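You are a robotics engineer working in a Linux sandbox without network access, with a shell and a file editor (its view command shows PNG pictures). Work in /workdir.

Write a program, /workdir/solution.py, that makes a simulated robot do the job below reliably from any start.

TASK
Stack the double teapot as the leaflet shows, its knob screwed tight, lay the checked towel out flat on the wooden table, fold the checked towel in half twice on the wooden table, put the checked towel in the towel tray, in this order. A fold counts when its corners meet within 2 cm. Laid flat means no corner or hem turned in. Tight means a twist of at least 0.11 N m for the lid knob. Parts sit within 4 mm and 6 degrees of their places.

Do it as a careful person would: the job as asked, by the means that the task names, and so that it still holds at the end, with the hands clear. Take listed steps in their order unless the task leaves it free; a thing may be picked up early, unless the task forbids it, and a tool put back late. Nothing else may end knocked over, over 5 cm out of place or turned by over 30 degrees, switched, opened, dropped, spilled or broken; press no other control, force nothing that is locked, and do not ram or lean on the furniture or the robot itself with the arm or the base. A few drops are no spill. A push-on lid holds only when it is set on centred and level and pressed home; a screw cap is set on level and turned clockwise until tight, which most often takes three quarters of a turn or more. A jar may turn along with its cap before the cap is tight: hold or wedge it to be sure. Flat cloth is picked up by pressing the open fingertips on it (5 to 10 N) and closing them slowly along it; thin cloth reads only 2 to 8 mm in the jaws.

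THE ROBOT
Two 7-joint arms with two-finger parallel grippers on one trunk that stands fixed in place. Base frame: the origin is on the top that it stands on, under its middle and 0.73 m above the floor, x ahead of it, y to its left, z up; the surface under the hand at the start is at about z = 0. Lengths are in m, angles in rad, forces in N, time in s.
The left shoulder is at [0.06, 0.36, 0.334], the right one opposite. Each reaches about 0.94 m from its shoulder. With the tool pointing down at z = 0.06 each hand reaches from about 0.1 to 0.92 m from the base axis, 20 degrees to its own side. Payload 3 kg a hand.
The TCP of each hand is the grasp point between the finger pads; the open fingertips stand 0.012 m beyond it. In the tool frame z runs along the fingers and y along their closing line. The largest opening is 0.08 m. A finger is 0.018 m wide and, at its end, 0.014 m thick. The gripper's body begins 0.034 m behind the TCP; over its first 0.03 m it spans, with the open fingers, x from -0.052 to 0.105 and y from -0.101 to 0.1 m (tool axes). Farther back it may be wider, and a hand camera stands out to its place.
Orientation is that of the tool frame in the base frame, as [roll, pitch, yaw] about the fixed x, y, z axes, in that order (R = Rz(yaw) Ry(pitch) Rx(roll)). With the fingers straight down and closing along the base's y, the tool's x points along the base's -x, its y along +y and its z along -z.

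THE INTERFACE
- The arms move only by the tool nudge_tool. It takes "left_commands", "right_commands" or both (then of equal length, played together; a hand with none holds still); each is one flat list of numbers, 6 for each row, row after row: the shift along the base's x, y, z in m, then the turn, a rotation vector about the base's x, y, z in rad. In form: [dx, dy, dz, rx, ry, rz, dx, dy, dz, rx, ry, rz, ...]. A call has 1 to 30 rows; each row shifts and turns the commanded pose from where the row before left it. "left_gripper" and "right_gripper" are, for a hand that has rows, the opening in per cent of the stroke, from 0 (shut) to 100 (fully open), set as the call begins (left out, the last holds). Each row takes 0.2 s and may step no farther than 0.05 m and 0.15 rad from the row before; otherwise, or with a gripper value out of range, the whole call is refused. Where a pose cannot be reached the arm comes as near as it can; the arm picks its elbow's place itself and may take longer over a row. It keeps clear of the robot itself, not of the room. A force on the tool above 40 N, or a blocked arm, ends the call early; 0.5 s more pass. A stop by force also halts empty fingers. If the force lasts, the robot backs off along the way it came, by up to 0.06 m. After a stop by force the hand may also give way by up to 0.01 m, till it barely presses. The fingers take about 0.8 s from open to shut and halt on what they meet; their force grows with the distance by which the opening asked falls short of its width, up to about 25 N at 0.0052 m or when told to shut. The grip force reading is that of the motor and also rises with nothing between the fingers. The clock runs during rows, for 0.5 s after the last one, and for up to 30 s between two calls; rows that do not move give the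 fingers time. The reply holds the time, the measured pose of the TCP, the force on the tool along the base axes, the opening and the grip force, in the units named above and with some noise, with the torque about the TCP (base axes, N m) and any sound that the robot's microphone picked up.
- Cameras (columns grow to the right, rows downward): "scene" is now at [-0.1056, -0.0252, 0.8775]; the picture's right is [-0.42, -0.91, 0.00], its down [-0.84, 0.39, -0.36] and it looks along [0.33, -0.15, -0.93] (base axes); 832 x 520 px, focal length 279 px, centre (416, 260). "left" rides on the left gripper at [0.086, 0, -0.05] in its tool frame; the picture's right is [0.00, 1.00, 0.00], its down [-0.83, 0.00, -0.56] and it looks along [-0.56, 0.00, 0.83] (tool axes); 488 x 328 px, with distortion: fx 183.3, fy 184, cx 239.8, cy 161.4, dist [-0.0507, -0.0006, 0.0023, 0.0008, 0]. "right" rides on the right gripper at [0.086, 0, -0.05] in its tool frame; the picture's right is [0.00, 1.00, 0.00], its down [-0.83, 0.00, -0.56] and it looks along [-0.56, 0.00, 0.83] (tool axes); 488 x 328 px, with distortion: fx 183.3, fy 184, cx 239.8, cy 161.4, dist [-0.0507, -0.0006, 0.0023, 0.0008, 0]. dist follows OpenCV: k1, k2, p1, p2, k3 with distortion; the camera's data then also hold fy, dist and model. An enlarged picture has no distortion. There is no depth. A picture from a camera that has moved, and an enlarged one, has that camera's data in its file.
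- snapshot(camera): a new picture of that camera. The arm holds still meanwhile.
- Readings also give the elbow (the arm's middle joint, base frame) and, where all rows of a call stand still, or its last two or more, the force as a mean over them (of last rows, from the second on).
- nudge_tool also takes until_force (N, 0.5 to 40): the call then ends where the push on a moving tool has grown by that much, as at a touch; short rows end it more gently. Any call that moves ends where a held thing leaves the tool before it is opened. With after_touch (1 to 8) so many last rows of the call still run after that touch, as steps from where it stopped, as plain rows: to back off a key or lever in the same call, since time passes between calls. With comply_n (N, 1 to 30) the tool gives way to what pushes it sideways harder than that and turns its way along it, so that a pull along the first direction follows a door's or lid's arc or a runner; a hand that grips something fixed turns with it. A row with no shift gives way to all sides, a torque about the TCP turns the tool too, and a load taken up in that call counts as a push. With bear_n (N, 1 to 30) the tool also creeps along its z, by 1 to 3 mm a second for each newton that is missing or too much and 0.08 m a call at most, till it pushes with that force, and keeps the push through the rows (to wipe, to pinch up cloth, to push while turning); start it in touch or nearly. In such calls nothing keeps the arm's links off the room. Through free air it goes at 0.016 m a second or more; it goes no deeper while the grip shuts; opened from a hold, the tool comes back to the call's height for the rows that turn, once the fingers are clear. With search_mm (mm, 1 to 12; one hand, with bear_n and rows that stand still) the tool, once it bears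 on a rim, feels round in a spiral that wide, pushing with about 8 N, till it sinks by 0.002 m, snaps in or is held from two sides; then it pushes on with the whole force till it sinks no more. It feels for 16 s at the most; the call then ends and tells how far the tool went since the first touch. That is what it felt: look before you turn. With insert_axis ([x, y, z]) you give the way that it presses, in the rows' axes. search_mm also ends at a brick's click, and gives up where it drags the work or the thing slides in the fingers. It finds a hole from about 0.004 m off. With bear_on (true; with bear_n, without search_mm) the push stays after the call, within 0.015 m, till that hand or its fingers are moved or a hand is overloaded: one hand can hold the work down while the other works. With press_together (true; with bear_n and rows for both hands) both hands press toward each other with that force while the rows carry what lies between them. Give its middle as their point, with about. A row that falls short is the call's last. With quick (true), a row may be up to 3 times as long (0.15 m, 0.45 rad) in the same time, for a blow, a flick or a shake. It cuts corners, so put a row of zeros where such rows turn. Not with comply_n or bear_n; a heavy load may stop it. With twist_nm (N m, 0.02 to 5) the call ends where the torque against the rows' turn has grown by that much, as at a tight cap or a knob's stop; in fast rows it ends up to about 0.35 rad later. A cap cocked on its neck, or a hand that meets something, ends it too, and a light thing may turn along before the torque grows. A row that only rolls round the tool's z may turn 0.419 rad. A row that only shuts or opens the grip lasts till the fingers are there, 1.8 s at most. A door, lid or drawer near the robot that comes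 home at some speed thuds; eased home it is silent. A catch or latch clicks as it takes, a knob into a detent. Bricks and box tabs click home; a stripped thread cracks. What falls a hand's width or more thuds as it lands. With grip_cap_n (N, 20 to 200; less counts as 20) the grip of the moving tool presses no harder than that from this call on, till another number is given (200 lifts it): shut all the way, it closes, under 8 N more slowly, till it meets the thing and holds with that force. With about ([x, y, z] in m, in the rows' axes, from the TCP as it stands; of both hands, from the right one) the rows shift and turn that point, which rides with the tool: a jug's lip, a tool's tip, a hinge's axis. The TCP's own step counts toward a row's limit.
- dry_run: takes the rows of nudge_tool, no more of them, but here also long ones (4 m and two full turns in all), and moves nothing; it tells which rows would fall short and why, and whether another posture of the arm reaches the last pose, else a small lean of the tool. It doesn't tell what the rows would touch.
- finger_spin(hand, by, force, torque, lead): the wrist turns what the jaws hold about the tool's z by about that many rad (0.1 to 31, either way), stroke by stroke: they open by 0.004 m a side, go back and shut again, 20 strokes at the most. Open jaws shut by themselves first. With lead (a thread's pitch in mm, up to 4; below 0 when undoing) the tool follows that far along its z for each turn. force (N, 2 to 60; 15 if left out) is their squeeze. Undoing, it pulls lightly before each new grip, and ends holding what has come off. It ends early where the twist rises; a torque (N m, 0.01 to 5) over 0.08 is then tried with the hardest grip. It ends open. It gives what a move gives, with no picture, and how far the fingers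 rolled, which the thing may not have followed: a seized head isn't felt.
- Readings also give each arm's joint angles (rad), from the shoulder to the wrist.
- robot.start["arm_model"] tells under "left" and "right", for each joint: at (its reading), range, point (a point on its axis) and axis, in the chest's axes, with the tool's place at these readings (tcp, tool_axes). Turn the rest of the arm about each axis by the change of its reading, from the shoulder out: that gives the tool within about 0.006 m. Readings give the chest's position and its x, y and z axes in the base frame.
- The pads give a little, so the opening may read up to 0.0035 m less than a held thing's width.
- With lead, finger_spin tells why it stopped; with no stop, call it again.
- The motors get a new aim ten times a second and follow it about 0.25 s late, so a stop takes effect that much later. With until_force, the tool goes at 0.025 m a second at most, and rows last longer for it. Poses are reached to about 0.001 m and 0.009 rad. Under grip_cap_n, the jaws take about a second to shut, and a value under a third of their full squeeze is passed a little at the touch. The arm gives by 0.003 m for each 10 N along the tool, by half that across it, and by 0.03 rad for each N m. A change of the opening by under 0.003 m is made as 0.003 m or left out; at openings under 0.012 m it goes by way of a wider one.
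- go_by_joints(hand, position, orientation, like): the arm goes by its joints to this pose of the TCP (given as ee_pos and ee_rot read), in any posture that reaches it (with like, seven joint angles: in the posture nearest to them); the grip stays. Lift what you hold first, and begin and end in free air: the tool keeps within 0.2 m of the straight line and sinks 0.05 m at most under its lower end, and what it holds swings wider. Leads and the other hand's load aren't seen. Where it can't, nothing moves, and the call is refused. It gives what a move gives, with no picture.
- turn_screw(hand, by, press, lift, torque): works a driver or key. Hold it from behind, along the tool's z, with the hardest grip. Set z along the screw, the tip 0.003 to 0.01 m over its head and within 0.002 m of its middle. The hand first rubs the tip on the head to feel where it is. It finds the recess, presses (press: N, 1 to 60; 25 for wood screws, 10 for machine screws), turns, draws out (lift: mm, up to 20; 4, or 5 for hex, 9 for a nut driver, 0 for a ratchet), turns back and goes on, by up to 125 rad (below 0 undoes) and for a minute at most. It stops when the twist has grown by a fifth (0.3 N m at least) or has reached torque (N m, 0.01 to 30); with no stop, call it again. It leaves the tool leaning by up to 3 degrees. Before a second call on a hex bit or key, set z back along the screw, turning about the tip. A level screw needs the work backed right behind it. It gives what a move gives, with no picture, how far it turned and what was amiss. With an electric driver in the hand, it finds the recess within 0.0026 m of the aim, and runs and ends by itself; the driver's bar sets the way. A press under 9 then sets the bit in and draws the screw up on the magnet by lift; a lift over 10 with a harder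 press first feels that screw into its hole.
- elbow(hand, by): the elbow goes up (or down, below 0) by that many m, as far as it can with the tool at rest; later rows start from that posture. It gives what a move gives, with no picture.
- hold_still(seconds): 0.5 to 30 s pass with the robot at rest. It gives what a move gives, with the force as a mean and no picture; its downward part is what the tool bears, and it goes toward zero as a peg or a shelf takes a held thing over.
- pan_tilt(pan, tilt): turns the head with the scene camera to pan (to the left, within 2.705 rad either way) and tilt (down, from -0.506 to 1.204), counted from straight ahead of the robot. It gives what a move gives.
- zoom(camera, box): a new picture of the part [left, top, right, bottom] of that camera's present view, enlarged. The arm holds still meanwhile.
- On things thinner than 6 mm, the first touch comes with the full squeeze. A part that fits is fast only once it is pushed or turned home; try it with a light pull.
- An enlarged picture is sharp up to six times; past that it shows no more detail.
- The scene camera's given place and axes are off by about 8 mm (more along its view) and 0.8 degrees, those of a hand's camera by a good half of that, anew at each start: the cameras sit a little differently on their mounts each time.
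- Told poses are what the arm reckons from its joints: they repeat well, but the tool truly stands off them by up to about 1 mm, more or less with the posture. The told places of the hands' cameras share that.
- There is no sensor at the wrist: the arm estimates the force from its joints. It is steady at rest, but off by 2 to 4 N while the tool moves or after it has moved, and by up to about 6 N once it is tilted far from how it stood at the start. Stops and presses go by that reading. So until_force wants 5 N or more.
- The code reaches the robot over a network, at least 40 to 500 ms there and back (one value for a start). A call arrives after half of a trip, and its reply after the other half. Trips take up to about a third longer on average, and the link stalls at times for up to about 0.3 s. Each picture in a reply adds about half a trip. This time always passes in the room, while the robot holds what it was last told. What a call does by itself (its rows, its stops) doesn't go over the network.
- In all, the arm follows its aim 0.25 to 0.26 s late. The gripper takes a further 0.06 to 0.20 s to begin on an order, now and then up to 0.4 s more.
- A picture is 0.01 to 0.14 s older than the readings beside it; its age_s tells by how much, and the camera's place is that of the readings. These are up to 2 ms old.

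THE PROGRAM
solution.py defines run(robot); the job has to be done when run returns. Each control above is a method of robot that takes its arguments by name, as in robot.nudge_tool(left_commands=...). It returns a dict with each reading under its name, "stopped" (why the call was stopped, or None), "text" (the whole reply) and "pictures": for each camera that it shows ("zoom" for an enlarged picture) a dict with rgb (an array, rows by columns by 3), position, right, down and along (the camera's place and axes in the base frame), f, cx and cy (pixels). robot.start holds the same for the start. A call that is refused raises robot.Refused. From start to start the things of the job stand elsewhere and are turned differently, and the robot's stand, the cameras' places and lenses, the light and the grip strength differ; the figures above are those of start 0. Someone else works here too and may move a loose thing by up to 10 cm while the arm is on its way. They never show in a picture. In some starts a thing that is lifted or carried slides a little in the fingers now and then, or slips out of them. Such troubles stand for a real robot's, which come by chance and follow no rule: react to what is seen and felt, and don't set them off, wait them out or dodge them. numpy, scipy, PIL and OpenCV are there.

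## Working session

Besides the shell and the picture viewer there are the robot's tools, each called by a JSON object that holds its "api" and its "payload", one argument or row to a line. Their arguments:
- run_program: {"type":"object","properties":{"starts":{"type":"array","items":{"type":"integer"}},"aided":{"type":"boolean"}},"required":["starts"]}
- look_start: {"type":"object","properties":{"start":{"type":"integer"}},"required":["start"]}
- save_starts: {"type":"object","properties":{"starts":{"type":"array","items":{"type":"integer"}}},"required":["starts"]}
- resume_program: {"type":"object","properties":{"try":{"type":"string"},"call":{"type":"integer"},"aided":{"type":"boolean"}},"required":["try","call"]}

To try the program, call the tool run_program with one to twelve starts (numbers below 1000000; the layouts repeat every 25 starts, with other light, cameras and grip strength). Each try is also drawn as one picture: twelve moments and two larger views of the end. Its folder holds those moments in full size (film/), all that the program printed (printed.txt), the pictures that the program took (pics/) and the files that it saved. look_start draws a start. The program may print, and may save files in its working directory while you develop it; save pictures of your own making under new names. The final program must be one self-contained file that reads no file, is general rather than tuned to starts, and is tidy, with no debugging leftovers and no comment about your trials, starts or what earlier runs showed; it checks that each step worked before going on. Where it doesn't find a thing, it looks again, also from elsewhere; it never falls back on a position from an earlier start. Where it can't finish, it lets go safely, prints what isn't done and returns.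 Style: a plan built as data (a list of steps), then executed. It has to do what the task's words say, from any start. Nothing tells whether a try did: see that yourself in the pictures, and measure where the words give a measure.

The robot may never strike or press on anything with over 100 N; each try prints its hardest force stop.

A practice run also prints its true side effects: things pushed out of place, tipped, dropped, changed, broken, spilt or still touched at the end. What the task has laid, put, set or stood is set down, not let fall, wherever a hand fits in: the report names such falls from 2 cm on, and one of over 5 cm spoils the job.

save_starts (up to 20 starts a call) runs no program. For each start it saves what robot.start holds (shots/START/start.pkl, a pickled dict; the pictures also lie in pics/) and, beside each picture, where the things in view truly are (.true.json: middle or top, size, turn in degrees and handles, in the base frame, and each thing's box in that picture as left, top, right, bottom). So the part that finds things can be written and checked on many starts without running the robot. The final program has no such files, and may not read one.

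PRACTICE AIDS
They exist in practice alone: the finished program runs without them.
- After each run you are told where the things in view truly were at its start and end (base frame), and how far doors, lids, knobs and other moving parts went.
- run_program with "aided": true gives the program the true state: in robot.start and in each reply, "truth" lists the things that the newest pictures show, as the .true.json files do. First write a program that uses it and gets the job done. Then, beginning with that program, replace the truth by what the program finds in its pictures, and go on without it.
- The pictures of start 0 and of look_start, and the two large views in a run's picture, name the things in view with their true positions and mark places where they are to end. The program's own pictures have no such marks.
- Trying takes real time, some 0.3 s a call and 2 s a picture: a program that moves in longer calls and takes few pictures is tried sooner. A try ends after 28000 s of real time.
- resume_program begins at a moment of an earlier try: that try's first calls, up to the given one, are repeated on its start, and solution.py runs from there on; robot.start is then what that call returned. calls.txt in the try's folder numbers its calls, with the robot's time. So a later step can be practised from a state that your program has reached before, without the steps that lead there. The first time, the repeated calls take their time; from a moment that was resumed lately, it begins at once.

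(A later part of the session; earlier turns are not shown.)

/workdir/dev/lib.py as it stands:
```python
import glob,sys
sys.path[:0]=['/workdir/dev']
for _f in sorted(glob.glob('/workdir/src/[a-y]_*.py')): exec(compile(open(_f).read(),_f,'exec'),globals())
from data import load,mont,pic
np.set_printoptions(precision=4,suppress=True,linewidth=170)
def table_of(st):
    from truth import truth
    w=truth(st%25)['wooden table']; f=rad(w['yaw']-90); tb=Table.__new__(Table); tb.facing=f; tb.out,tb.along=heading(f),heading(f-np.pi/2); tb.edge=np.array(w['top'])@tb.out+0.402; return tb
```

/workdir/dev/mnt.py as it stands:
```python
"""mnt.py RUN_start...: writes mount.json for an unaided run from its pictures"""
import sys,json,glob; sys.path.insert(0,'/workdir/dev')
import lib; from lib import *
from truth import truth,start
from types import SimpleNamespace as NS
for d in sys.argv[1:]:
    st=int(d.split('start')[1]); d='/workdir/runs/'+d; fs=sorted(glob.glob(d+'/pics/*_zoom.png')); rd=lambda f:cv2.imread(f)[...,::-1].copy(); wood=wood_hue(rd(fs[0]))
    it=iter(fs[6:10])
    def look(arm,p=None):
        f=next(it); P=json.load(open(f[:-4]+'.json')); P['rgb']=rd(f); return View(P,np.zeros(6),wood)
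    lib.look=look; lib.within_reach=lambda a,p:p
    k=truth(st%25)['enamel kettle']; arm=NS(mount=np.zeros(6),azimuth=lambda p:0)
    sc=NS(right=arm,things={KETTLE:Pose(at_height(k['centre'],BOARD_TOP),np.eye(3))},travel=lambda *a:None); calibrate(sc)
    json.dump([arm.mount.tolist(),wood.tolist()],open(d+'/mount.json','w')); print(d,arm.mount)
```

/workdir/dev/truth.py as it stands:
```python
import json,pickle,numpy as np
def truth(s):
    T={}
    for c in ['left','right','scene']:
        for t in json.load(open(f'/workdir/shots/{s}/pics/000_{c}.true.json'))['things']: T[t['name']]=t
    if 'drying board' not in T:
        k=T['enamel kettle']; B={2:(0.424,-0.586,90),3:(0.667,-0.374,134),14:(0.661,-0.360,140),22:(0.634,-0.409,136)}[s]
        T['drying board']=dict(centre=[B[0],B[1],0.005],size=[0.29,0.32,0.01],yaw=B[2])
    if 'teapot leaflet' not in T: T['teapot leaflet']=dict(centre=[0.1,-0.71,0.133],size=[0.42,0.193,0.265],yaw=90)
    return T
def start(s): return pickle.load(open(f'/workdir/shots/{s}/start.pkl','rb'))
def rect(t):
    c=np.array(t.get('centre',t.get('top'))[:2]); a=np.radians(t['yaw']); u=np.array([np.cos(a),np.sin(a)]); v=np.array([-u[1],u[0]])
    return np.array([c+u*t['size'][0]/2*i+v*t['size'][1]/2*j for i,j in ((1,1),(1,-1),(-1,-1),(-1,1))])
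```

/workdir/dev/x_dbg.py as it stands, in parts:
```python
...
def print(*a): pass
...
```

{"api": "run_program", "payload": {
  "starts": [224,225,226,227,228,229,230,231,232,233,234,235]
}}

```text
start 224: the program ran to its end; ended at 739 s after 359 calls; force stops 0; side effects: none; picture: runs/190_start224/film.png
truly, at the start (base frame, m): enamel kettle middle [0.372, -0.518, 0.06], turned 0.0 degrees; enamel teapot middle [0.339, -0.67, 0.05], turned 0.0 degrees; tea strainer middle [0.354, -0.771, 0.028], turned 4.0 degrees; teapot lid middle [0.553, -0.766, 0.02], turned -89.0 degrees; knob collar middle [0.473, -0.384, 0.004], turned -20.0 degrees; lid knob middle [0.588, -0.655, 0.01], turned 145.0 degrees; checked towel middle [0.376, -0.235, 0.01], its own corners [[0.526, -0.348, 0.001], [0.495, -0.074, 0.001], [0.37, -0.24, 0.013], [0.24, -0.388, 0.002]], 60% lying open; wooden table top [0.21, -0.265, 0.0], turned 90.0 degrees; towel tray top [0.37, 0.083, 0.004], turned 96.0 degrees; teapot leaflet middle [0.112, -0.716, 0.133], turned 91.0 degrees; towel tray middle [0.37, 0.083, 0.015], turned 96.0 degrees
truly, at the end (base frame, m): enamel kettle middle [0.372, -0.518, 0.06], turned 0.0 degrees; enamel teapot middle [0.375, -0.518, 0.142], turned 6.0 degrees; tea strainer middle [0.371, -0.518, 0.167], turned -108.0 degrees; teapot lid middle [0.371, -0.517, 0.207], turned -172.0 degrees; knob collar middle [0.371, -0.518, 0.213], turned -124.0 degrees; lid knob middle [0.371, -0.517, 0.227], turned 39.0 degrees; checked towel middle [0.388, 0.076, 0.008], its own corners [[0.47, 0.15, 0.011], [0.472, 0.159, 0.005], [0.481, 0.157, 0.005], [0.468, 0.152, 0.01]], 28% lying open; wooden table top [0.21, -0.265, 0.0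], turned 90.0 degrees; towel tray top [0.388, 0.085, 0.004], turned 97.0 degrees; jar of coconut middle [0.495, 0.65, 0.033], turned 84.0 degrees; box of cocoa middle [0.38, 0.645, 0.031], turned 84.0 degrees; jar of pudding mix middle [0.515, 0.75, 0.033], turned 88.0 degrees; box of vanilla sugar middle [0.405, 0.75, 0.018], turned 88.0 degrees; box of chocolate drops middle [0.31, 0.74, 0.019], turned 88.0 degrees; towel tray middle [0.388, 0.085, 0.015], turned 97.0 degrees
lay the towel out flat: a corner of the towel is not where it should be
The job is done.

start 225: the program ran to its end; ended at 230 s after 131 calls; force stops 0; side effects: none; picture: runs/190_start225/film.png
truly, at the start (base frame, m): enamel kettle middle [0.559, -0.315, 0.06], turned 45.0 degrees; enamel teapot middle [0.643, -0.446, 0.05], turned 45.0 degrees; tea strainer middle [0.757, -0.478, 0.028], turned 127.0 degrees; teapot lid middle [0.852, -0.378, 0.02], turned 0.0 degrees; knob collar middle [0.612, -0.112, 0.004], turned 166.0 degrees; lid knob middle [0.751, -0.333, 0.02], turned -158.0 degrees; checked towel middle [0.356, -0.076, 0.01], its own corners [[0.54, -0.034, 0.001], [0.321, 0.109, 0.019], [0.355, -0.083, 0.014], [0.387, -0.279, 0.002]], 59% lying open; wooden table top [0.265, -0.251, 0.0], turned 135.0 degrees; towel tray top [0.182, 0.142, 0.004], turned 123.0 degrees; teapot leaflet middle [0.471, -0.629, 0.133], turned 139.0 degrees; drying board middle [0.622, -0.339, 0.005], turned 135.0 degrees
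truly, at the end (base frame, m): enamel kettle middle [0.559, -0.315, 0.06], turned 45.0 degrees; enamel teapot middle [0.569, -0.345, 0.15], turned 16.0 degrees; tea strainer middle [0.757, -0.478, 0.028], turned 127.0 degrees; teapot lid middle [0.852, -0.378, 0.02], turned 0.0 degrees; knob collar middle [0.612, -0.112, 0.004], turned 166.0 degrees; lid knob middle [0.751, -0.333, 0.02], turned -158.0 degrees; checked towel middle [0.356, -0.076, 0.01], its own corners [[0.54, -0.034, 0.001], [0.321, 0.109, 0.019], [0.355, -0.083, 0.014], [0.387, -0.279, 0.002]], 59% lying open; wooden table top [0.265, -0.251, 0.0], turned 135.0 degrees; towel tray top [0.182, 0.142, 0.004], turned 123.0 degrees; towel tray middle [0.182, 0.142, 0.015], turned 123.0 degrees
set the teapot on the kettle: stopped in row 4 (right hand): the held thing left the tool; the commanded pose is now the measured one
set the teapot on the kettle: the teapot is nowhere to be seen
set the teapot on the kettle: the teapot is nowhere to be seen
set the teapot on the kettle: the teapot is nowhere to be seen
set the teapot on the kettle: the teapot is nowhere to be seen
Not done: set the teapot on the kettle; put the strainer in the teapot; put the lid on the strainer; put the collar on the stud; put the knob on the stud; screw the knob tight; find the tray; lay the towel out flat; pull the towel square; fold the towel once; fold the towel again; turn the folded towel about; put the towel in the tray

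start 226: the program ran to its end; ended at 646 s after 353 calls; force stops 0; side effects: none; picture: runs/190_start226/film.png
truly, at the start (base frame, m): enamel kettle middle [0.594, -0.351, 0.06], turned 45.0 degrees; enamel teapot middle [0.713, -0.506, 0.05], turned -25.0 degrees; tea strainer middle [0.798, -0.398, 0.038], turned -105.0 degrees; teapot lid middle [0.673, -0.174, 0.03], turned -22.0 degrees; knob collar middle [0.882, -0.442, 0.004], turned 75.0 degrees; lid knob middle [0.779, -0.221, 0.01], turned 25.0 degrees; checked towel middle [0.381, -0.181, 0.01], its own corners [[0.566, -0.15, 0.001], [0.346, 0.016, 0.001], [0.379, -0.189, 0.013], [0.4, -0.386, 0.002]], 60% lying open; wooden table top [0.301, -0.286, 0.0], turned 135.0 degrees; towel tray top [0.246, 0.097, 0.004], turned 139.0 degrees; teapot leaflet middle [0.485, -0.632, 0.133], turned 126.0 degrees; towel tray middle [0.246, 0.097, 0.015], turned 139.0 degrees; drying board middle [0.658, -0.375, 0.005], turned 135.0 degrees
truly, at the end (base frame, m): enamel kettle middle [0.595, -0.351, 0.06], turned 45.0 degrees; enamel teapot middle [0.598, -0.35, 0.142], turned 45.0 degrees; tea strainer middle [0.596, -0.353, 0.167], turned -6.0 degrees; teapot lid middle [0.595, -0.353, 0.207], turned -135.0 degrees; knob collar middle [0.594, -0.353, 0.213], turned -35.0 degrees; lid knob middle [0.595, -0.353, 0.227], turned -101.0 degrees; checked towel middle [0.273, 0.104, 0.008], its own corners [[0.279, 0.227, 0.011], [0.283, 0.224, 0.005], [0.28, 0.22, 0.007], [0.301, 0.208, 0.013]], 27% lying open; wooden table top [0.301, -0.286, 0.0], turned 135.0 degrees; towel tray top [0.257, 0.11, 0.004], turned 139.0 degrees; towel tray middle [0.257, 0.11, 0.015],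 turned 139.0 degrees
The job is done.

start 227: the program ran to its end; ended at 777 s after 369 calls; force stops 3, the hardest at 40 N; side effects: none; picture: runs/190_start227/film.png
truly, at the start (base frame, m): enamel kettle middle [0.396, -0.524, 0.06], turned 0.0 degrees; enamel teapot middle [0.365, -0.676, 0.05], turned 0.0 degrees; tea strainer middle [0.519, -0.755, 0.032], turned 6.0 degrees; teapot lid middle [0.598, -0.668, 0.026], turned 81.0 degrees; knob collar middle [0.569, -0.51, 0.014], turned -161.0 degrees; lid knob middle [0.58, -0.424, 0.01], turned 43.0 degrees; checked towel middle [0.437, -0.214, 0.01], its own corners [[0.56, -0.355, 0.001], [0.588, -0.083, 0.001], [0.429, -0.217, 0.013], [0.272, -0.336, 0.002]], 59% lying open; wooden table top [0.21, -0.265, 0.0], turned 90.0 degrees; towel tray top [0.352, 0.113, 0.004], turned 65.0 degrees; drying board middle [0.425, -0.586, 0.005], turned 90.0 degrees; towel tray middle [0.352, 0.113, 0.015], turned 65.0 degrees
truly, at the end (base frame, m): enamel kettle middle [0.397, -0.524, 0.06], turned 0.0 degrees; enamel teapot middle [0.398, -0.524, 0.142], turned 1.0 degrees; tea strainer middle [0.393, -0.524, 0.167], turned 6.0 degrees; teapot lid middle [0.392, -0.523, 0.207], turned -39.0 degrees; knob collar middle [0.393, -0.523, 0.213], turned 121.0 degrees; lid knob middle [0.392, -0.523, 0.227], turned -101.0 degrees; checked towel middle [0.387, 0.088, 0.009], its own corners [[0.501, 0.112, 0.009], [0.493, 0.118, 0.005], [0.501, 0.113, 0.005], [0.493, 0.116, 0.011]], 28% lying open; wooden table top [0.21, -0.265, 0.0], turned 90.0 degrees; towel tray top [0.376, 0.102, 0.004], turned 65.0 degrees; jar of coconut middle [0.495, 0.65, 0.033], turned 84.0 degrees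; box of cocoa middle [0.38, 0.645, 0.031], turned 84.0 degrees; jar of pudding mix middle [0.515, 0.75, 0.033], turned 88.0 degrees; box of vanilla sugar middle [0.405, 0.75, 0.018], turned 88.0 degrees; box of chocolate drops middle [0.31, 0.74, 0.019], turned 88.0 degrees; towel tray middle [0.376, 0.102, 0.015], turned 65.0 degrees
The job is done.

start 228: the program ran to its end; ended at 679 s after 359 calls; force stops 0; side effects: none; picture: runs/190_start228/film.png
truly, at the start (base frame, m): enamel kettle middle [0.605, -0.349, 0.06], turned 44.0 degrees; enamel teapot middle [0.751, -0.553, 0.04], turned -140.0 degrees; tea strainer middle [0.862, -0.429, 0.028], turned 155.0 degrees; teapot lid middle [0.804, -0.262, 0.026], turned -2.0 degrees; knob collar middle [0.852, -0.325, 0.011], turned -171.0 degrees; lid knob middle [0.54, -0.245, 0.01], turned -37.0 degrees; checked towel middle [0.377, -0.12, 0.01], its own corners [[0.563, -0.093, 0.001], [0.346, 0.078, 0.001], [0.375, -0.127, 0.012], [0.392, -0.325, 0.002]], 60% lying open; wooden table top [0.301, -0.286, 0.0], turned 135.0 degrees; towel tray top [0.204, 0.082, 0.004], turned 136.0 degrees; teapot leaflet middle [0.462, -0.656, 0.133], turned 127.0 degrees; drying board middle [0.669, -0.374, 0.005], turned 134.0 degrees
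truly, at the end (base frame, m): enamel kettle middle [0.606, -0.349, 0.06], turned 44.0 degrees; enamel teapot middle [0.609, -0.347, 0.142], turned 46.0 degrees; tea strainer middle [0.606, -0.35, 0.167], turned 119.0 degrees; teapot lid middle [0.605, -0.351, 0.207], turned -175.0 degrees; knob collar middle [0.606, -0.35, 0.213], turned 175.0 degrees; lid knob middle [0.605, -0.351, 0.227], turned 173.0 degrees; checked towel middle [0.217, 0.09, 0.009], its own corners [[0.234, 0.2, 0.011], [0.233, 0.203, 0.005], [0.245, 0.21, 0.005], [0.232, 0.199, 0.01]], 28% lying open; wooden table top [0.301, -0.286, 0.0], turned 135.0 degrees; towel tray top [0.215, 0.095, 0.004], turned 136.0 degrees; towel tray middle [0.215, 0.095, 0.015], turned 136.0 degrees
move parts that would be hard to reach: the collar is no longer where it was
The job is done.

start 229: the program ran to its end; ended at 722 s after 380 calls; force stops 0; side effects: none; picture: runs/190_start229/film.png
truly, at the start (base frame, m): enamel kettle middle [0.577, -0.32, 0.06], turned 46.0 degrees; enamel teapot middle [0.664, -0.449, 0.05], turned 46.0 degrees; tea strainer middle [0.853, -0.41, 0.026], turned 29.0 degrees; teapot lid middle [0.734, -0.272, 0.03], turned 136.0 degrees; knob collar middle [0.445, -0.237, 0.004], turned 134.0 degrees; lid knob middle [0.782, -0.232, 0.01], turned -175.0 degrees; checked towel middle [0.381, -0.027, 0.01], its own corners [[0.568, -0.008, 0.001], [0.358, 0.173, 0.001], [0.378, -0.034, 0.013], [0.386, -0.232, 0.002]], 60% lying open; wooden table top [0.265, -0.251, 0.0], turned 135.0 degrees; towel tray top [0.193, 0.149, 0.004], turned 146.0 degrees; teapot leaflet middle [0.469, -0.655, 0.133], turned 119.0 degrees
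truly, at the end (base frame, m): enamel kettle middle [0.578, -0.32, 0.06], turned 46.0 degrees; enamel teapot middle [0.58, -0.318, 0.142], turned 47.0 degrees; tea strainer middle [0.578, -0.321, 0.167], turned -83.0 degrees; teapot lid middle [0.577, -0.321, 0.207], turned 45.0 degrees; knob collar middle [0.577, -0.321, 0.213], turned 19.0 degrees; lid knob middle [0.577, -0.321, 0.227], turned 53.0 degrees; checked towel middle [0.216, 0.16, 0.009], its own corners [[0.212, 0.278, 0.014], [0.207, 0.271, 0.005], [0.213, 0.278, 0.005], [0.209, 0.277, 0.013]], 28% lying open; wooden table top [0.265, -0.251, 0.0], turned 135.0 degrees; towel tray top [0.201, 0.163, 0.004], turned 146.0 degrees; towel tray middle [0.201, 0.163, 0.015], turned 146.0 degrees
put the lid on the strainer: the lid is no longer where it was
The job is done.

start 230: the program ran to its end; ended at 272 s after 191 calls; force stops 0; side effects: none; picture: runs/190_start230/film.png
truly, at the start (base frame, m): enamel kettle middle [0.559, -0.315, 0.06], turned 45.0 degrees; enamel teapot middle [0.733, -0.476, 0.045], turned 49.0 degrees; tea strainer middle [0.85, -0.352, 0.032], turned -153.0 degrees; teapot lid middle [0.762, -0.23, 0.026], turned 89.0 degrees; knob collar middle [0.516, -0.124, 0.004], turned 52.0 degrees; lid knob middle [0.677, -0.117, 0.01], turned -78.0 degrees; checked towel middle [0.387, -0.03, 0.01], its own corners [[0.573, -0.005, 0.001], [0.36, 0.169, 0.001], [0.385, -0.038, 0.012], [0.399, -0.235, 0.002]], 60% lying open; wooden table top [0.265, -0.251, 0.0], turned 135.0 degrees; towel tray top [0.156, 0.129, 0.004], turned 133.0 degrees; teapot leaflet middle [0.49, -0.661, 0.133], turned 138.0 degrees; drying board middle [0.622,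 -0.339, 0.005], turned 135.0 degrees
truly, at the end (base frame, m): enamel kettle middle [0.559, -0.315, 0.06], turned 45.0 degrees; enamel teapot middle [0.561, -0.314, 0.142], turned 47.0 degrees; tea strainer middle [0.558, -0.315, 0.167], turned -149.0 degrees; teapot lid middle [0.603, -0.495, 0.03], turned 54.0 degrees; knob collar middle [0.603, -0.495, 0.036], turned 17.0 degrees; lid knob middle [0.603, -0.495, 0.052], turned -114.0 degrees; checked towel middle [0.388, -0.031, 0.009], its own corners [[0.583, -0.018, 0.001], [0.36, 0.169, 0.001], [0.385, -0.038, 0.012], [0.398, -0.237, 0.002]], 62% lying open; wooden table top [0.265, -0.251, 0.0], turned 135.0 degrees; towel tray top [0.156, 0.129, 0.004], turned 133.0 degrees; drying board middle [0.622, -0.339, 0.005], turned 135.0 degrees; teapot leaflet middle [0.49, -0.661, 0.133], turned 138.0 degrees
put the knob on the stud: the knob does not sit right
put the knob on the stud: the lid is not clearly seen
put the knob on the stud: the lid is not clearly seen
put the knob on the stud: the lid is not clearly seen
put the knob on the stud: the lid is not clearly seen
Not done: put the knob on the stud; screw the knob tight; find the tray; lay the towel out flat; pull the towel square; fold the towel once; fold the towel again; turn the folded towel about; put the towel in the tray

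start 231: the program ran to its end; ended at 313 s after 160 calls; force stops 0; side effects: none; picture: runs/190_start231/film.png
truly, at the start (base frame, m): enamel kettle middle [0.559, -0.315, 0.06], turned 45.0 degrees; enamel teapot middle [0.746, -0.462, 0.045], turned 141.0 degrees; tea strainer middle [0.779, -0.324, 0.038], turned -160.0 degrees; teapot lid middle [0.716, -0.271, 0.03], turned 135.0 degrees; knob collar middle [0.638, -0.092, 0.004], turned 46.0 degrees; lid knob middle [0.743, -0.208, 0.01], turned -8.0 degrees; checked towel middle [0.325, -0.135, 0.01], its own corners [[0.512, -0.127, 0.001], [0.317, 0.065, 0.001], [0.323, -0.143, 0.013], [0.317, -0.34, 0.002]], 60% lying open; wooden table top [0.265, -0.251, 0.0], turned 135.0 degrees; towel tray top [0.171, 0.154, 0.004], turned 120.0 degrees; teapot leaflet middle [0.456, -0.608, 0.133], turned 137.0 degrees; drying board middle [0.622, -0.339, 0.005], turned 135.0 degrees
truly, at the end (base frame, m): enamel kettle middle [0.559, -0.315, 0.06], turned 45.0 degrees; enamel teapot middle [0.561, -0.314, 0.142], turned 43.0 degrees; tea strainer middle [0.558, -0.317, 0.167], turned -155.0 degrees; teapot lid middle [0.559, -0.317, 0.207], turned 145.0 degrees; knob collar middle [0.621, -0.228, 0.014], turned 40.0 degrees; lid knob middle [0.525, -0.05, 0.01], turned 13.0 degrees; checked towel middle [0.325, -0.135, 0.01], its own corners [[0.512, -0.127, 0.001], [0.317, 0.065, 0.001], [0.323, -0.143, 0.013], [0.317, -0.34, 0.002]], 60% lying open; wooden table top [0.265, -0.251, 0.0], turned 135.0 degrees; towel tray top [0.171, 0.154, 0.004], turned 120.0 degrees; drying board middle [0.622, -0.339, 0.005], turned 135.0 degrees; teapot leaflet middle [0.456, -0.608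, 0.133], turned 137.0 degrees
put the collar on the stud: stopped in row 9 (right hand): the held thing left the tool; the commanded pose is now the measured one
put the collar on the stud: no way to take the collar
put the collar on the stud: no way to take the collar
put the collar on the stud: no way to take the collar
put the collar on the stud: no way to take the collar
Not done: put the collar on the stud; put the knob on the stud; screw the knob tight; find the tray; lay the towel out flat; pull the towel square; fold the towel once; fold the towel again; turn the folded towel about; put the towel in the tray

start 232: the program ran to its end; ended at 636 s after 379 calls; force stops 1, the hardest at 40 N; side effects: none; picture: runs/190_start232/film.png
truly, at the start (base frame, m): enamel kettle middle [0.559, -0.315, 0.06], turned 45.0 degrees; enamel teapot middle [0.687, -0.496, 0.048], turned -45.0 degrees; tea strainer middle [0.789, -0.452, 0.028], turned -60.0 degrees; teapot lid middle [0.733, -0.237, 0.03], turned 41.0 degrees; knob collar middle [0.534, -0.108, 0.004], turned -45.0 degrees; lid knob middle [0.559, -0.172, 0.01], turned 62.0 degrees; checked towel middle [0.38, -0.057, 0.01], its own corners [[0.567, -0.04, 0.001], [0.365, 0.138, 0.014], [0.378, -0.066, 0.013], [0.383, -0.262, 0.002]], 60% lying open; wooden table top [0.265, -0.251, 0.0], turned 135.0 degrees; towel tray top [0.191, 0.112, 0.004], turned 135.0 degrees; teapot leaflet middle [0.475, -0.657, 0.133], turned 127.0 degrees; drying board middle [0.622, -0.339, 0.005], turned 135.0 degrees
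truly, at the end (base frame, m): enamel kettle middle [0.559, -0.315, 0.06], turned 45.0 degrees; enamel teapot middle [0.561, -0.313, 0.142], turned 46.0 degrees; tea strainer middle [0.557, -0.316, 0.167], turned 68.0 degrees; teapot lid middle [0.556, -0.317, 0.207], turned -79.0 degrees; knob collar middle [0.556, -0.317, 0.213], turned -174.0 degrees; lid knob middle [0.556, -0.317, 0.227], turned -60.0 degrees; checked towel middle [0.387, -0.101, 0.003], its own corners [[0.572, 0.016, 0.007], [0.305, -0.282, 0.001], [0.293, -0.292, 0.001], [0.571, -0.014, 0.001]], 54% lying open; wooden table top [0.265, -0.251, 0.0], turned 135.0 degrees; towel tray top [0.191, 0.112, 0.004], turned 135.0 degrees
put the strainer in the teapot: stopped in row 7 (right hand): the held thing left the tool; the commanded pose is now the measured one
put the knob on the stud: the fingers missed the knob
fold the towel once: the towel is not neatly folded once
fold the towel once: the towel is not lying flat
pull the towel square: the towel is not lying flat
lay the towel out flat: no short side of the towel lies open
lay the towel out flat: no short side of the towel lies open
lay the towel out flat: no short side of the towel lies open
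lay the towel out flat: no short side of the towel lies open
lay the towel out flat: no short side of the towel lies open
lay the towel out flat: no short side of the towel lies open
Not done: lay the towel out flat; pull the towel square; fold the towel once; fold the towel again; turn the folded towel about; put the towel in the tray

start 233: the program ran to its end; ended at 737 s after 412 calls; force stops 0; side effects: none; picture: runs/190_start233/film.png
truly, at the start (base frame, m): enamel kettle middle [0.559, -0.315, 0.06], turned 45.0 degrees; enamel teapot middle [0.643, -0.446, 0.05], turned 45.0 degrees; tea strainer middle [0.796, -0.44, 0.028], turned -114.0 degrees; teapot lid middle [0.777, -0.231, 0.021], turned -125.0 degrees; knob collar middle [0.536, -0.085, 0.005], turned 112.0 degrees; lid knob middle [0.751, -0.489, 0.01], turned 125.0 degrees; checked towel middle [0.393, -0.059, 0.01], its own corners [[0.577, -0.021, 0.001], [0.353, 0.137, 0.001], [0.391, -0.066, 0.012], [0.418, -0.262, 0.002]], 59% lying open; wooden table top [0.265, -0.251, 0.0], turned 135.0 degrees; towel tray top [0.192, 0.142, 0.004], turned 139.0 degrees; teapot leaflet middle [0.46, -0.613, 0.133], turned 139.0 degrees; drying board middle [0.622, -0.339, 0.005], turned 135.0 degrees
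truly, at the end (base frame, m): enamel kettle middle [0.559, -0.315, 0.06], turned 45.0 degrees; enamel teapot middle [0.561, -0.313, 0.142], turned 47.0 degrees; tea strainer middle [0.56, -0.317, 0.167], turned -125.0 degrees; teapot lid middle [0.559, -0.317, 0.207], turned 104.0 degrees; knob collar middle [0.558, -0.317, 0.213], turned -44.0 degrees; lid knob middle [0.559, -0.317, 0.227], turned 11.0 degrees; checked towel middle [0.213, 0.155, 0.009], its own corners [[0.224, 0.271, 0.015], [0.214, 0.269, 0.005], [0.222, 0.275, 0.005], [0.22, 0.268, 0.015]], 27% lying open; wooden table top [0.265, -0.251, 0.0], turned 135.0 degrees; towel tray top [0.203, 0.156, 0.004], turned 139.0 degrees; towel tray middle [0.203, 0.156, 0.015], turned 139.0 degrees
move parts that would be hard to reach: the collar is nowhere to be seen
The job is done.

start 234: the program ran to its end; ended at 670 s after 326 calls; force stops 0; side effects: none; picture: runs/190_start234/film.png
truly, at the start (base frame, m): enamel kettle middle [0.523, -0.28, 0.06], turned 45.0 degrees; enamel teapot middle [0.608, -0.411, 0.05], turned 45.0 degrees; tea strainer middle [0.743, -0.435, 0.028], turned 123.0 degrees; teapot lid middle [0.653, -0.172, 0.03], turned -129.0 degrees; knob collar middle [0.801, -0.359, 0.004], turned 76.0 degrees; lid knob middle [0.719, -0.314, 0.02], turned 67.0 degrees; checked towel middle [0.354, -0.063, 0.01], its own corners [[0.539, -0.028, 0.001], [0.317, 0.134, 0.001], [0.353, -0.07, 0.013], [0.375, -0.267, 0.002]], 59% lying open; wooden table top [0.23, -0.216, 0.0], turned 135.0 degrees; towel tray top [0.164, 0.176, 0.004], turned 123.0 degrees; teapot leaflet middle [0.409, -0.563, 0.133], turned 140.0 degrees; drying board middle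 [0.587, -0.304, 0.005], turned 135.0 degrees
truly, at the end (base frame, m): enamel kettle middle [0.523, -0.28, 0.06], turned 45.0 degrees; enamel teapot middle [0.526, -0.277, 0.142], turned 47.0 degrees; tea strainer middle [0.525, -0.28, 0.167], turned -9.0 degrees; teapot lid middle [0.525, -0.279, 0.207], turned 118.0 degrees; knob collar middle [0.524, -0.28, 0.213], turned -20.0 degrees; lid knob middle [0.525, -0.279, 0.227], turned -28.0 degrees; checked towel middle [0.185, 0.18, 0.009], its own corners [[0.225, 0.287, 0.011], [0.224, 0.287, 0.005], [0.233, 0.291, 0.005], [0.223, 0.287, 0.011]], 28% lying open; wooden table top [0.23, -0.216, 0.0], turned 135.0 degrees; towel tray top [0.177, 0.186, 0.004], turned 123.0 degrees; towel tray middle [0.177, 0.186, 0.015], turned 123.0 degrees
The job is done.

start 235: the program ran to its end; ended at 223 s after 144 calls; force stops 0; side effects: tea lid on the floor; picture: runs/190_start235/film.png
truly, at the start (base frame, m): enamel kettle middle [0.372, -0.518, 0.06], turned 0.0 degrees; enamel teapot middle [0.339, -0.67, 0.05], turned 0.0 degrees; tea strainer middle [0.419, -0.772, 0.028], turned -91.0 degrees; teapot lid middle [0.502, -0.679, 0.03], turned 175.0 degrees; knob collar middle [0.549, -0.342, 0.004], turned -88.0 degrees; lid knob middle [0.525, -0.57, 0.02], turned -174.0 degrees; checked towel middle [0.348, -0.243, 0.01], its own corners [[0.512, -0.335, 0.001], [0.447, -0.069, 0.001], [0.344, -0.247, 0.013], [0.234, -0.414, 0.002]], 60% lying open; wooden table top [0.21, -0.265, 0.0], turned 90.0 degrees; towel tray top [0.362, 0.058, 0.004], turned 86.0 degrees; drying board middle [0.4, -0.58, 0.005], turned 90.0 degrees; towel tray middle [0.362, 0.058, 0.015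], turned 86.0 degrees
truly, at the end (base frame, m): enamel kettle middle [0.372, -0.518, 0.06], turned 0.0 degrees; enamel teapot middle [0.374, -0.518, 0.142], turned 3.0 degrees; tea strainer middle [0.369, -0.517, 0.167], turned -70.0 degrees; teapot lid middle [1.572, -0.75, -0.714], turned -104.0 degrees; knob collar middle [0.549, -0.342, 0.004], turned -88.0 degrees; lid knob middle [0.525, -0.57, 0.02], turned -174.0 degrees; checked towel middle [0.348, -0.243, 0.01], its own corners [[0.512, -0.335, 0.001], [0.447, -0.069, 0.001], [0.344, -0.247, 0.013], [0.234, -0.414, 0.002]], 60% lying open; wooden table top [0.21, -0.265, 0.0], turned 90.0 degrees; towel tray top [0.362, 0.058, 0.004], turned 86.0 degrees; jar of coconut middle [0.495, 0.65, 0.033], turned 84.0 degrees; box of cocoa middle [0.38, 0.645, 0.031], turned 84.0 degrees; jar of pudding mix middle [0.515, 0.75, 0.033], turned 88.0 degrees; towel tray middle [0.362, 0.058, 0.015], turned 86.0 degrees; box of vanilla sugar middle [0.405, 0.75, 0.018], turned 88.0 degrees; box of chocolate drops middle [0.31, 0.74, 0.019], turned 88.0 degrees
put the lid on the strainer: stopped in row 8 (right hand): the held thing left the tool; the commanded pose is now the measured one
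put the lid on the strainer: the lid is nowhere to be seen
put the lid on the strainer: the lid is nowhere to be seen
put the lid on the strainer: the lid is nowhere to be seen
put the lid on the strainer: the lid is nowhere to be seen
Not done: put the lid on the strainer; put the collar on the stud; put the knob on the stud; screw the knob tight; find the tray; lay the towel out flat; pull the towel square; fold the towel once; fold the towel again; turn the folded towel about; put the towel in the tray
```

```bash
cd /workdir; for s in 232 226 230 225 231 224; do python dev/mnt.py 190_start$s >/dev/null 2>&1 & done; wait; python dev/t_st.py 190; echo; python - <<'E'
import glob,cv2,numpy as np
def grab(st,a,b):
    fs=sorted(glob.glob('/workdir/runs/190_start%d/pics/*_zoom.png'%st))[a:b]; out=[]
    for p in fs:
        im=cv2.imread(p); im=cv2.resize(np.clip(im*(100/im.mean()),0,255).astype(np.uint8),(366,246)); cv2.putText(im,'%d %s'%(st,p[-12:-9]),(3,14),0,0.5,(0,255,255)); out.append(im)
    return out
ims=grab(232,-26,-14)+grab(226,-24,None)[::2]
ims+=[0*ims[0]]*(-len(ims)%4)
cv2.imwrite('/workdir/pics/m1.png',np.vstack([np.hstack(ims[i:i+4]) for i in range(0,len(ims),4)]))
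E
```

```text
0.7 2.5  190:232 -8.5 1.6 | 1.7 2.3  190:226 -8.6 1.1 | 4.2 2.6  190:224 -8.0 1.3 | 
```

View /workdir/pics/m1.png

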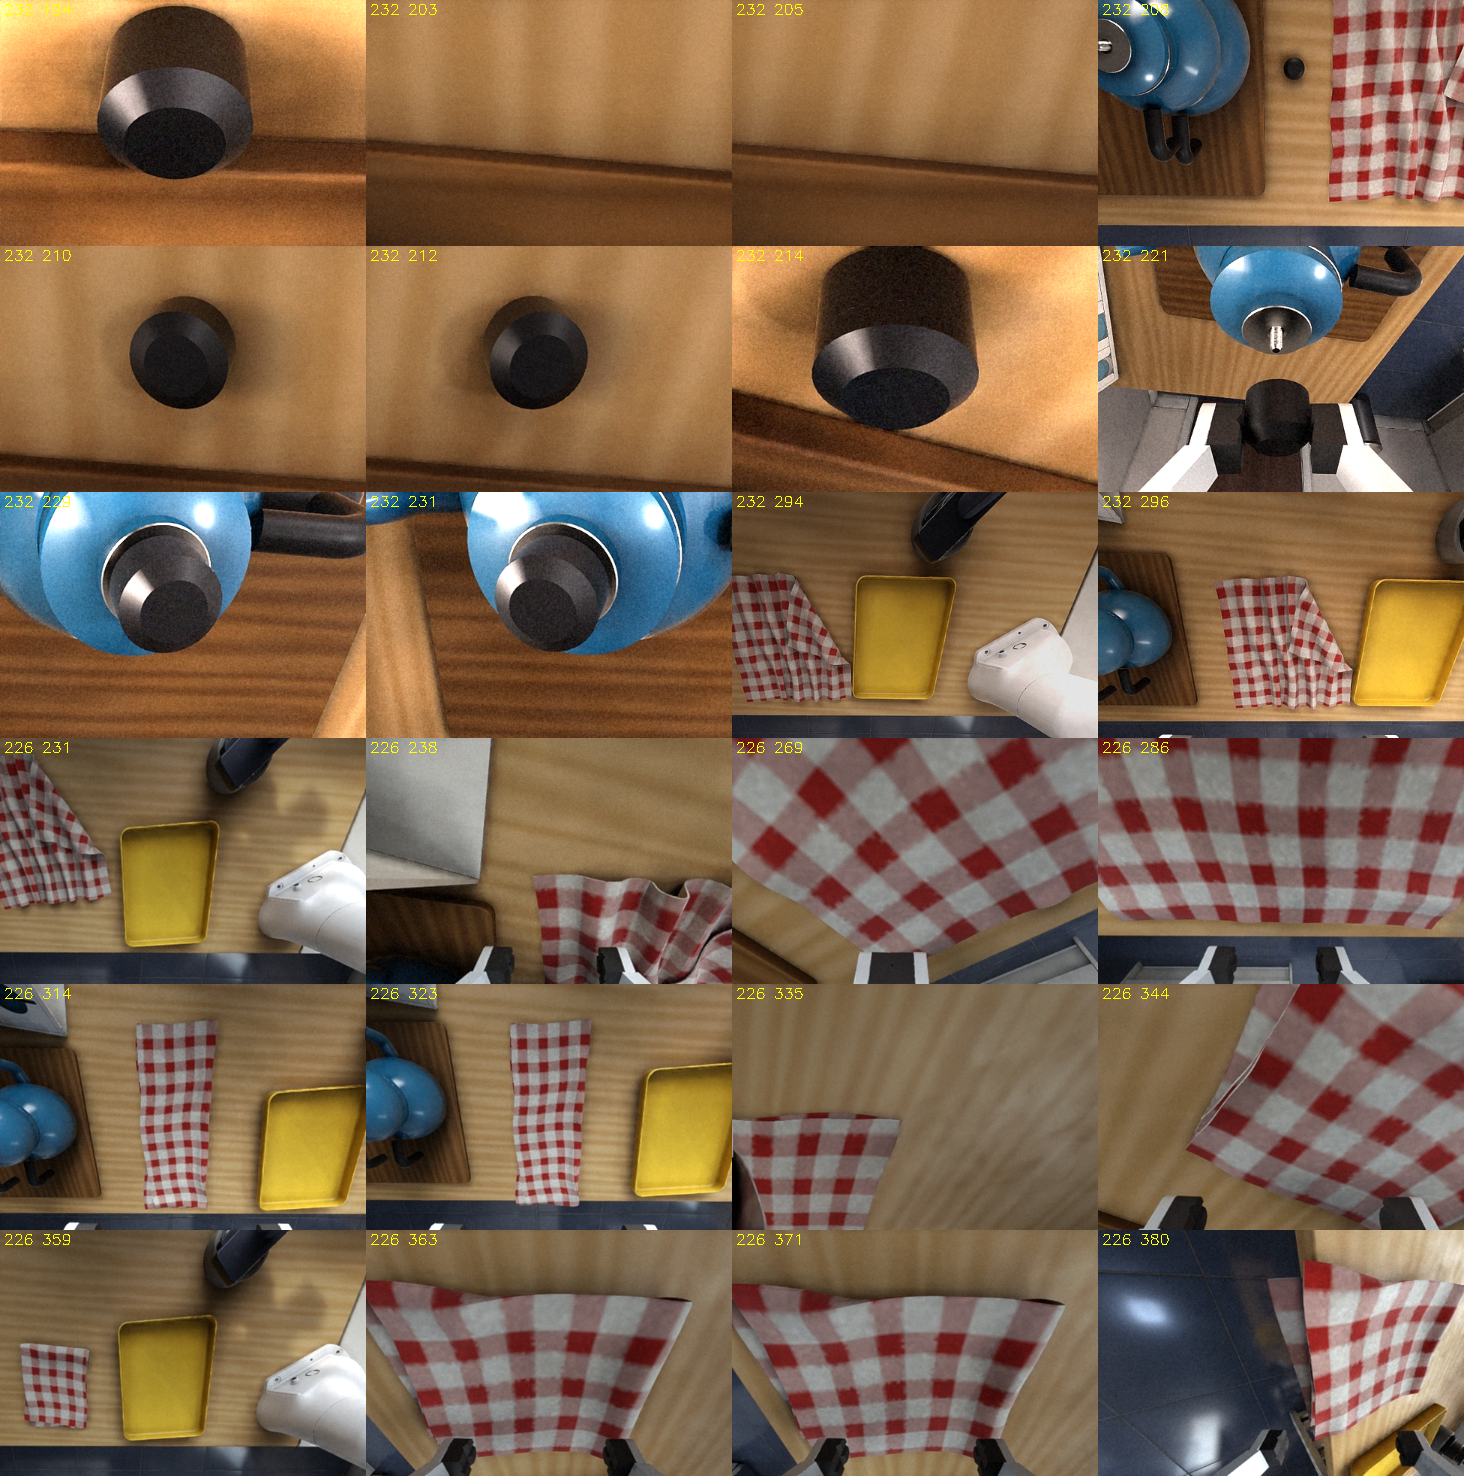

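```bash
cd /workdir && python - <<'E'
import glob,cv2,numpy as np
def grab(st,a,b):
    fs=[f for f in sorted(glob.glob('/workdir/runs/190_start%d/pics/*_zoom.png'%st)) if a<=int(f[-12:-9])<=b]; out=[]
    for p in fs:
        im=cv2.imread(p); im=np.clip(im*(100/im.mean()),0,255).astype(np.uint8); cv2.putText(im,'%d %s'%(st,p[-12:-9]),(3,14),0,0.5,(0,255,255)); out.append(im)
    return out
ims=grab(232,320,395)[:6]+grab(226,260,315)[:6]
ims+=[0*ims[0]]*(-len(ims)%3)
cv2.imwrite('/workdir/pics/m1.png',np.vstack([np.hstack(ims[i:i+3]) for i in range(0,len(ims),3)]))
E
for s in 232 226; do awk -v a=$((s==232?325:255)) '$1>a && $1<a+52 {printf "%s:%.1f%s ", $1,$2-p,($4=="nudge_tool"?"":substr($4,1,1))} {p=$2}' runs/190_start$s/calls.txt; echo; done
```

```text
326:1.7 327:5.0 328:1.6 329:0.1z 330:1.1 331:1.4 332:1.6 333:1.4 334:1.3 335:1.7 336:0.1z 337:1.0 338:0.1z 339:1.1 340:1.4 341:1.8 342:1.4 343:1.2 344:1.6 345:0.2z 346:1.0 347:1.4 348:1.7 349:1.6 350:0.8 351:1.2 352:1.6 353:0.1z 354:1.1 355:1.4 356:1.6 357:1.4 358:0.8 359:1.2 360:1.7 361:0.1z 362:1.0 363:1.4 364:1.6 365:1.4 366:0.8 367:1.2 368:1.6 369:0.1z 370:1.3 371:1.4 372:1.6 373:1.4 374:0.9 375:1.2 376:1.6 
256:6.4 257:1.0 258:1.5 259:2.0 260:0.9 261:6.4 262:1.1 263:2.4 264:0.2d 265:2.1 266:3.7 267:2.5 268:1.4 269:2.1 270:2.7 271:1.9 272:4.9 273:1.9 274:0.1z 275:3.8 276:0.1z 277:1.2 278:2.8 279:1.8 280:1.5 281:3.3 282:0.1z 283:3.7 284:0.1z 285:1.2 286:2.4 287:1.3 288:1.0 289:1.4 290:1.3 291:1.1 292:1.2 293:6.1 294:0.2z 295:2.2 296:2.8 297:1.5 298:1.5 299:3.4 300:0.1z 301:2.5 302:0.1z 303:1.2 304:2.6 305:1.8 306:1.6 
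```

View /workdir/pics/m1.png

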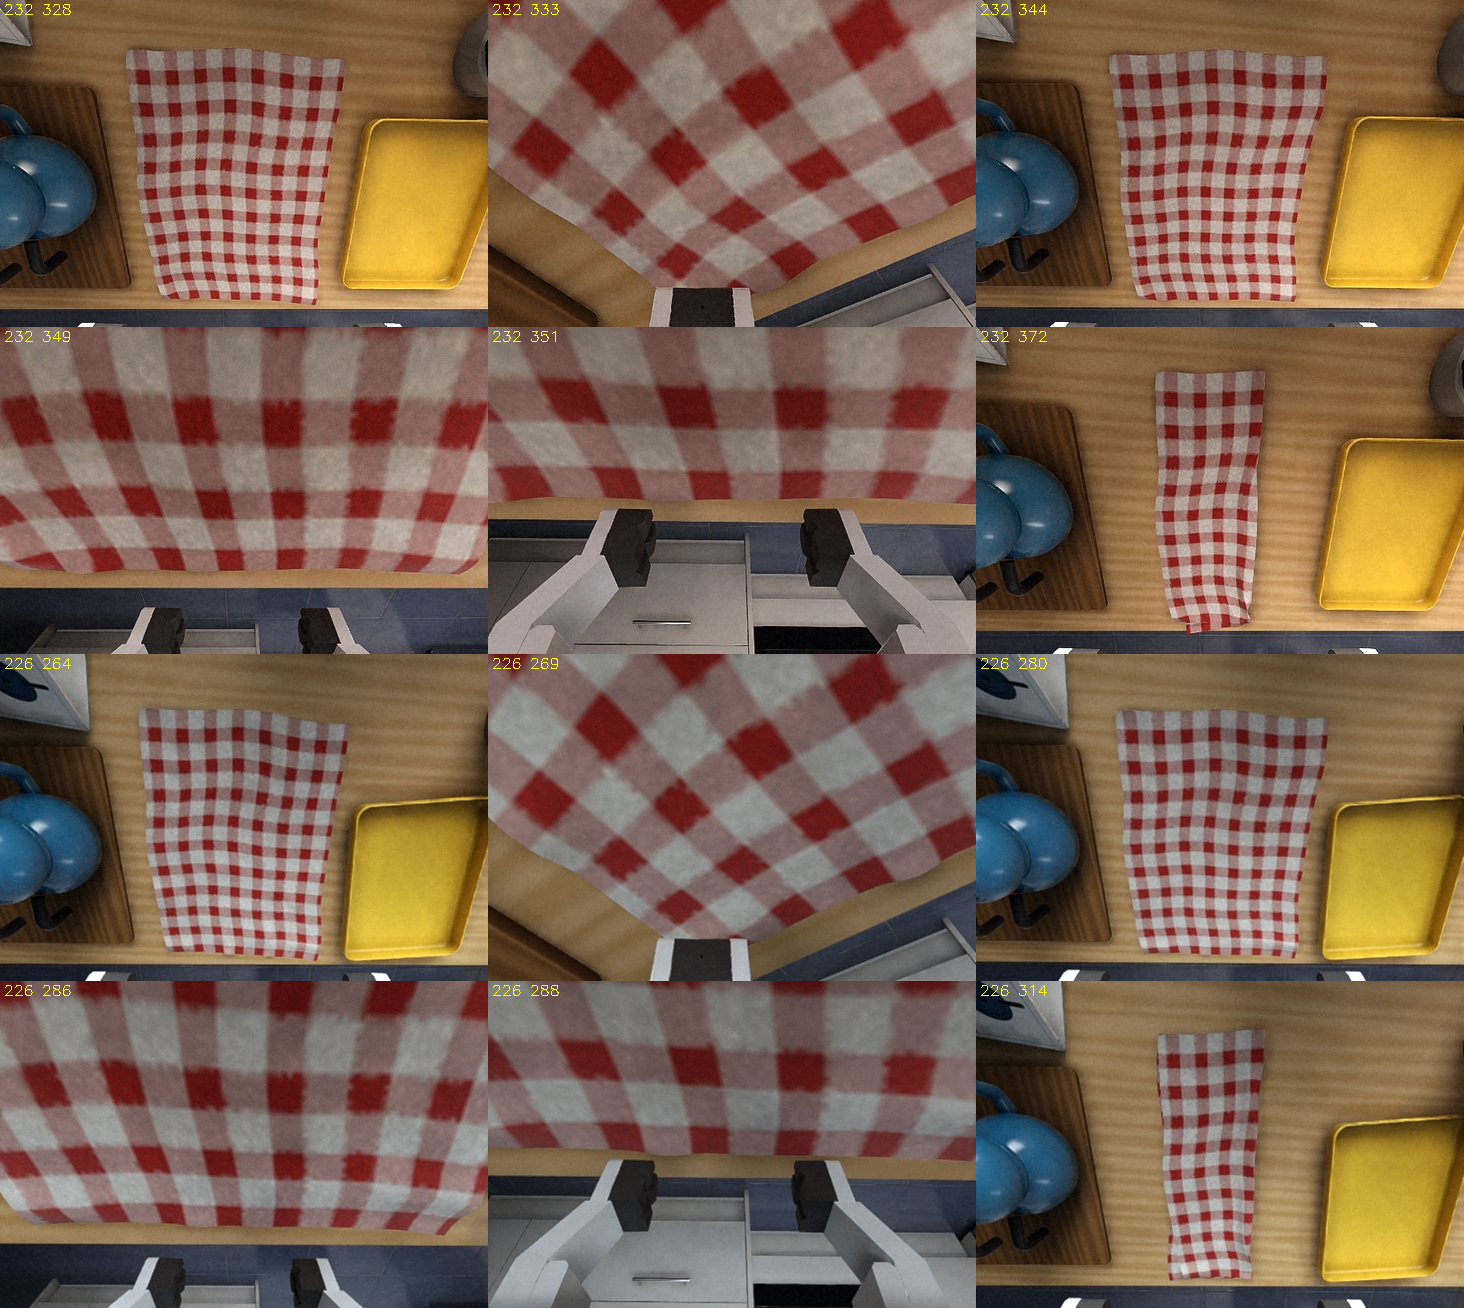

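```bash
cd /workdir && python - <<'E'
import glob,json
for d in sorted(glob.glob('runs/181_start2*')+glob.glob('runs/186_start2*')+glob.glob('runs/190_start2*')):
    L=[l.split() for l in open(d+'/calls.txt') if l[0].isdigit()]
    dr=[i for i,l in enumerate(L) if l[-1]=='dry_run']
    # first dry run after the second zoom-separated group = fold_once
    g=[i for k,i in enumerate(dr) if k==0 or i-dr[k-1]>3]
    if len(g)<2: continue
    i=g[-2] if len(g)>2 else g[-1]; z=max(j for j in range(i) if L[j][-1]=='zoom')
    print(d[-3:],'c%s'%L[z][0],i-z,' '.join('%.1f'%(float(L[j][1])-float(L[j-1][1])) for j in range(z+1,i)))
E
python - <<'E'
import glob,cv2,numpy as np
def grab(st,a,b):
    fs=sorted(glob.glob('/workdir/runs/190_start%d/pics/*_zoom.png'%st))[a:b]; out=[]
    for p in fs:
        im=cv2.imread(p); im=cv2.resize(np.clip(im*(100/im.mean()),0,255).astype(np.uint8),(366,246)); cv2.putText(im,'%d %s'%(st,p[-12:-9]),(3,14),0,0.5,(0,255,255)); out.append(im)
    return out
n=len(glob.glob('/workdir/runs/190_start230/pics/*_zoom.png')); print(n)
ims=grab(230,37,49)+grab(225,13,17)+grab(231,-4,None)
ims+=[0*ims[0]]*(-len(ims)%4)
cv2.imwrite('/workdir/pics/m1.png',np.vstack([np.hstack(ims[i:i+4]) for i in range(0,len(ims),4)]))
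E
```

```text
200 c225 9 1.1 2.7 0.8 2.8 0.8 6.4 1.0 2.5
201 c245 9 1.5 2.8 1.0 3.1 0.9 6.6 1.2 2.5
202 c262 9 1.6 3.1 1.1 3.1 1.2 6.7 1.3 2.9
203 c274 9 1.5 2.9 1.0 3.0 1.1 6.8 1.2 2.8
204 c287 9 1.1 2.8 0.8 2.7 0.8 6.4 1.0 2.5
205 c307 9 1.2 2.8 0.8 2.8 0.9 6.4 1.1 2.4
206 c225 9 1.2 2.7 0.9 2.8 0.8 6.5 1.0 2.5
207 c267 9 1.1 2.7 0.8 2.9 0.8 6.4 1.0 2.4
208 c239 9 1.3 2.8 1.0 2.8 0.9 6.4 1.1 2.5
209 c246 9 1.5 2.9 1.1 2.9 1.0 6.6 1.3 2.6
211 c254 9 1.3 3.0 0.9 3.1 1.0 6.5 1.1 2.6
212 c228 9 1.0 2.8 0.9 2.8 0.9 6.5 1.1 2.5
213 c254 9 0.9 2.7 0.9 2.7 0.8 6.4 1.0 2.5
214 c237 9 0.9 2.7 0.8 2.9 0.8 6.4 1.1 2.4
215 c310 9 0.9 2.7 0.8 2.7 0.7 6.6 1.0 2.3
216 c335 9 1.3 2.9 1.1 3.0 1.0 6.7 1.4 2.7
217 c234 9 1.0 2.9 1.0 2.7 0.9 6.5 1.1 2.5
218 c285 9 0.9 2.6 0.8 2.6 0.8 6.4 1.0 2.4
219 c231 9 1.1 3.0 0.9 2.9 0.9 6.6 1.2 2.6
220 c246 9 0.9 2.6 0.8 2.6 0.8 6.4 1.0 2.4
221 c261 9 1.2 2.9 1.0 2.9 1.0 6.6 1.2 2.6
222 c296 9 1.3 2.9 1.1 3.0 1.1 6.8 1.3 2.7
223 c257 9 0.8 2.7 0.7 2.7 0.8 6.3 1.0 2.4
224 c258 9 1.4 3.0 1.1 3.3 1.1 6.7 1.2 2.7
226 c250 14 1.0 2.9 0.8 2.8 0.9 6.4 1.0 1.5 2.0 0.9 6.4 1.1 2.4
227 c270 9 1.3 3.0 1.1 2.9 1.1 6.7 1.3 2.7
228 c261 9 1.1 2.9 1.0 2.9 0.9 6.6 1.1 2.6
229 c289 9 1.1 2.7 0.9 3.0 0.8 6.5 1.1 2.5
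232 c310 9 0.8 2.7 0.8 2.8 0.8 6.4 1.0 2.4
233 c313 9 0.8 2.8 0.7 2.8 0.8 6.4 0.9 2.5
234 c227 9 1.3 3.0 1.0 3.1 1.1 6.7 1.3 2.8
67
```

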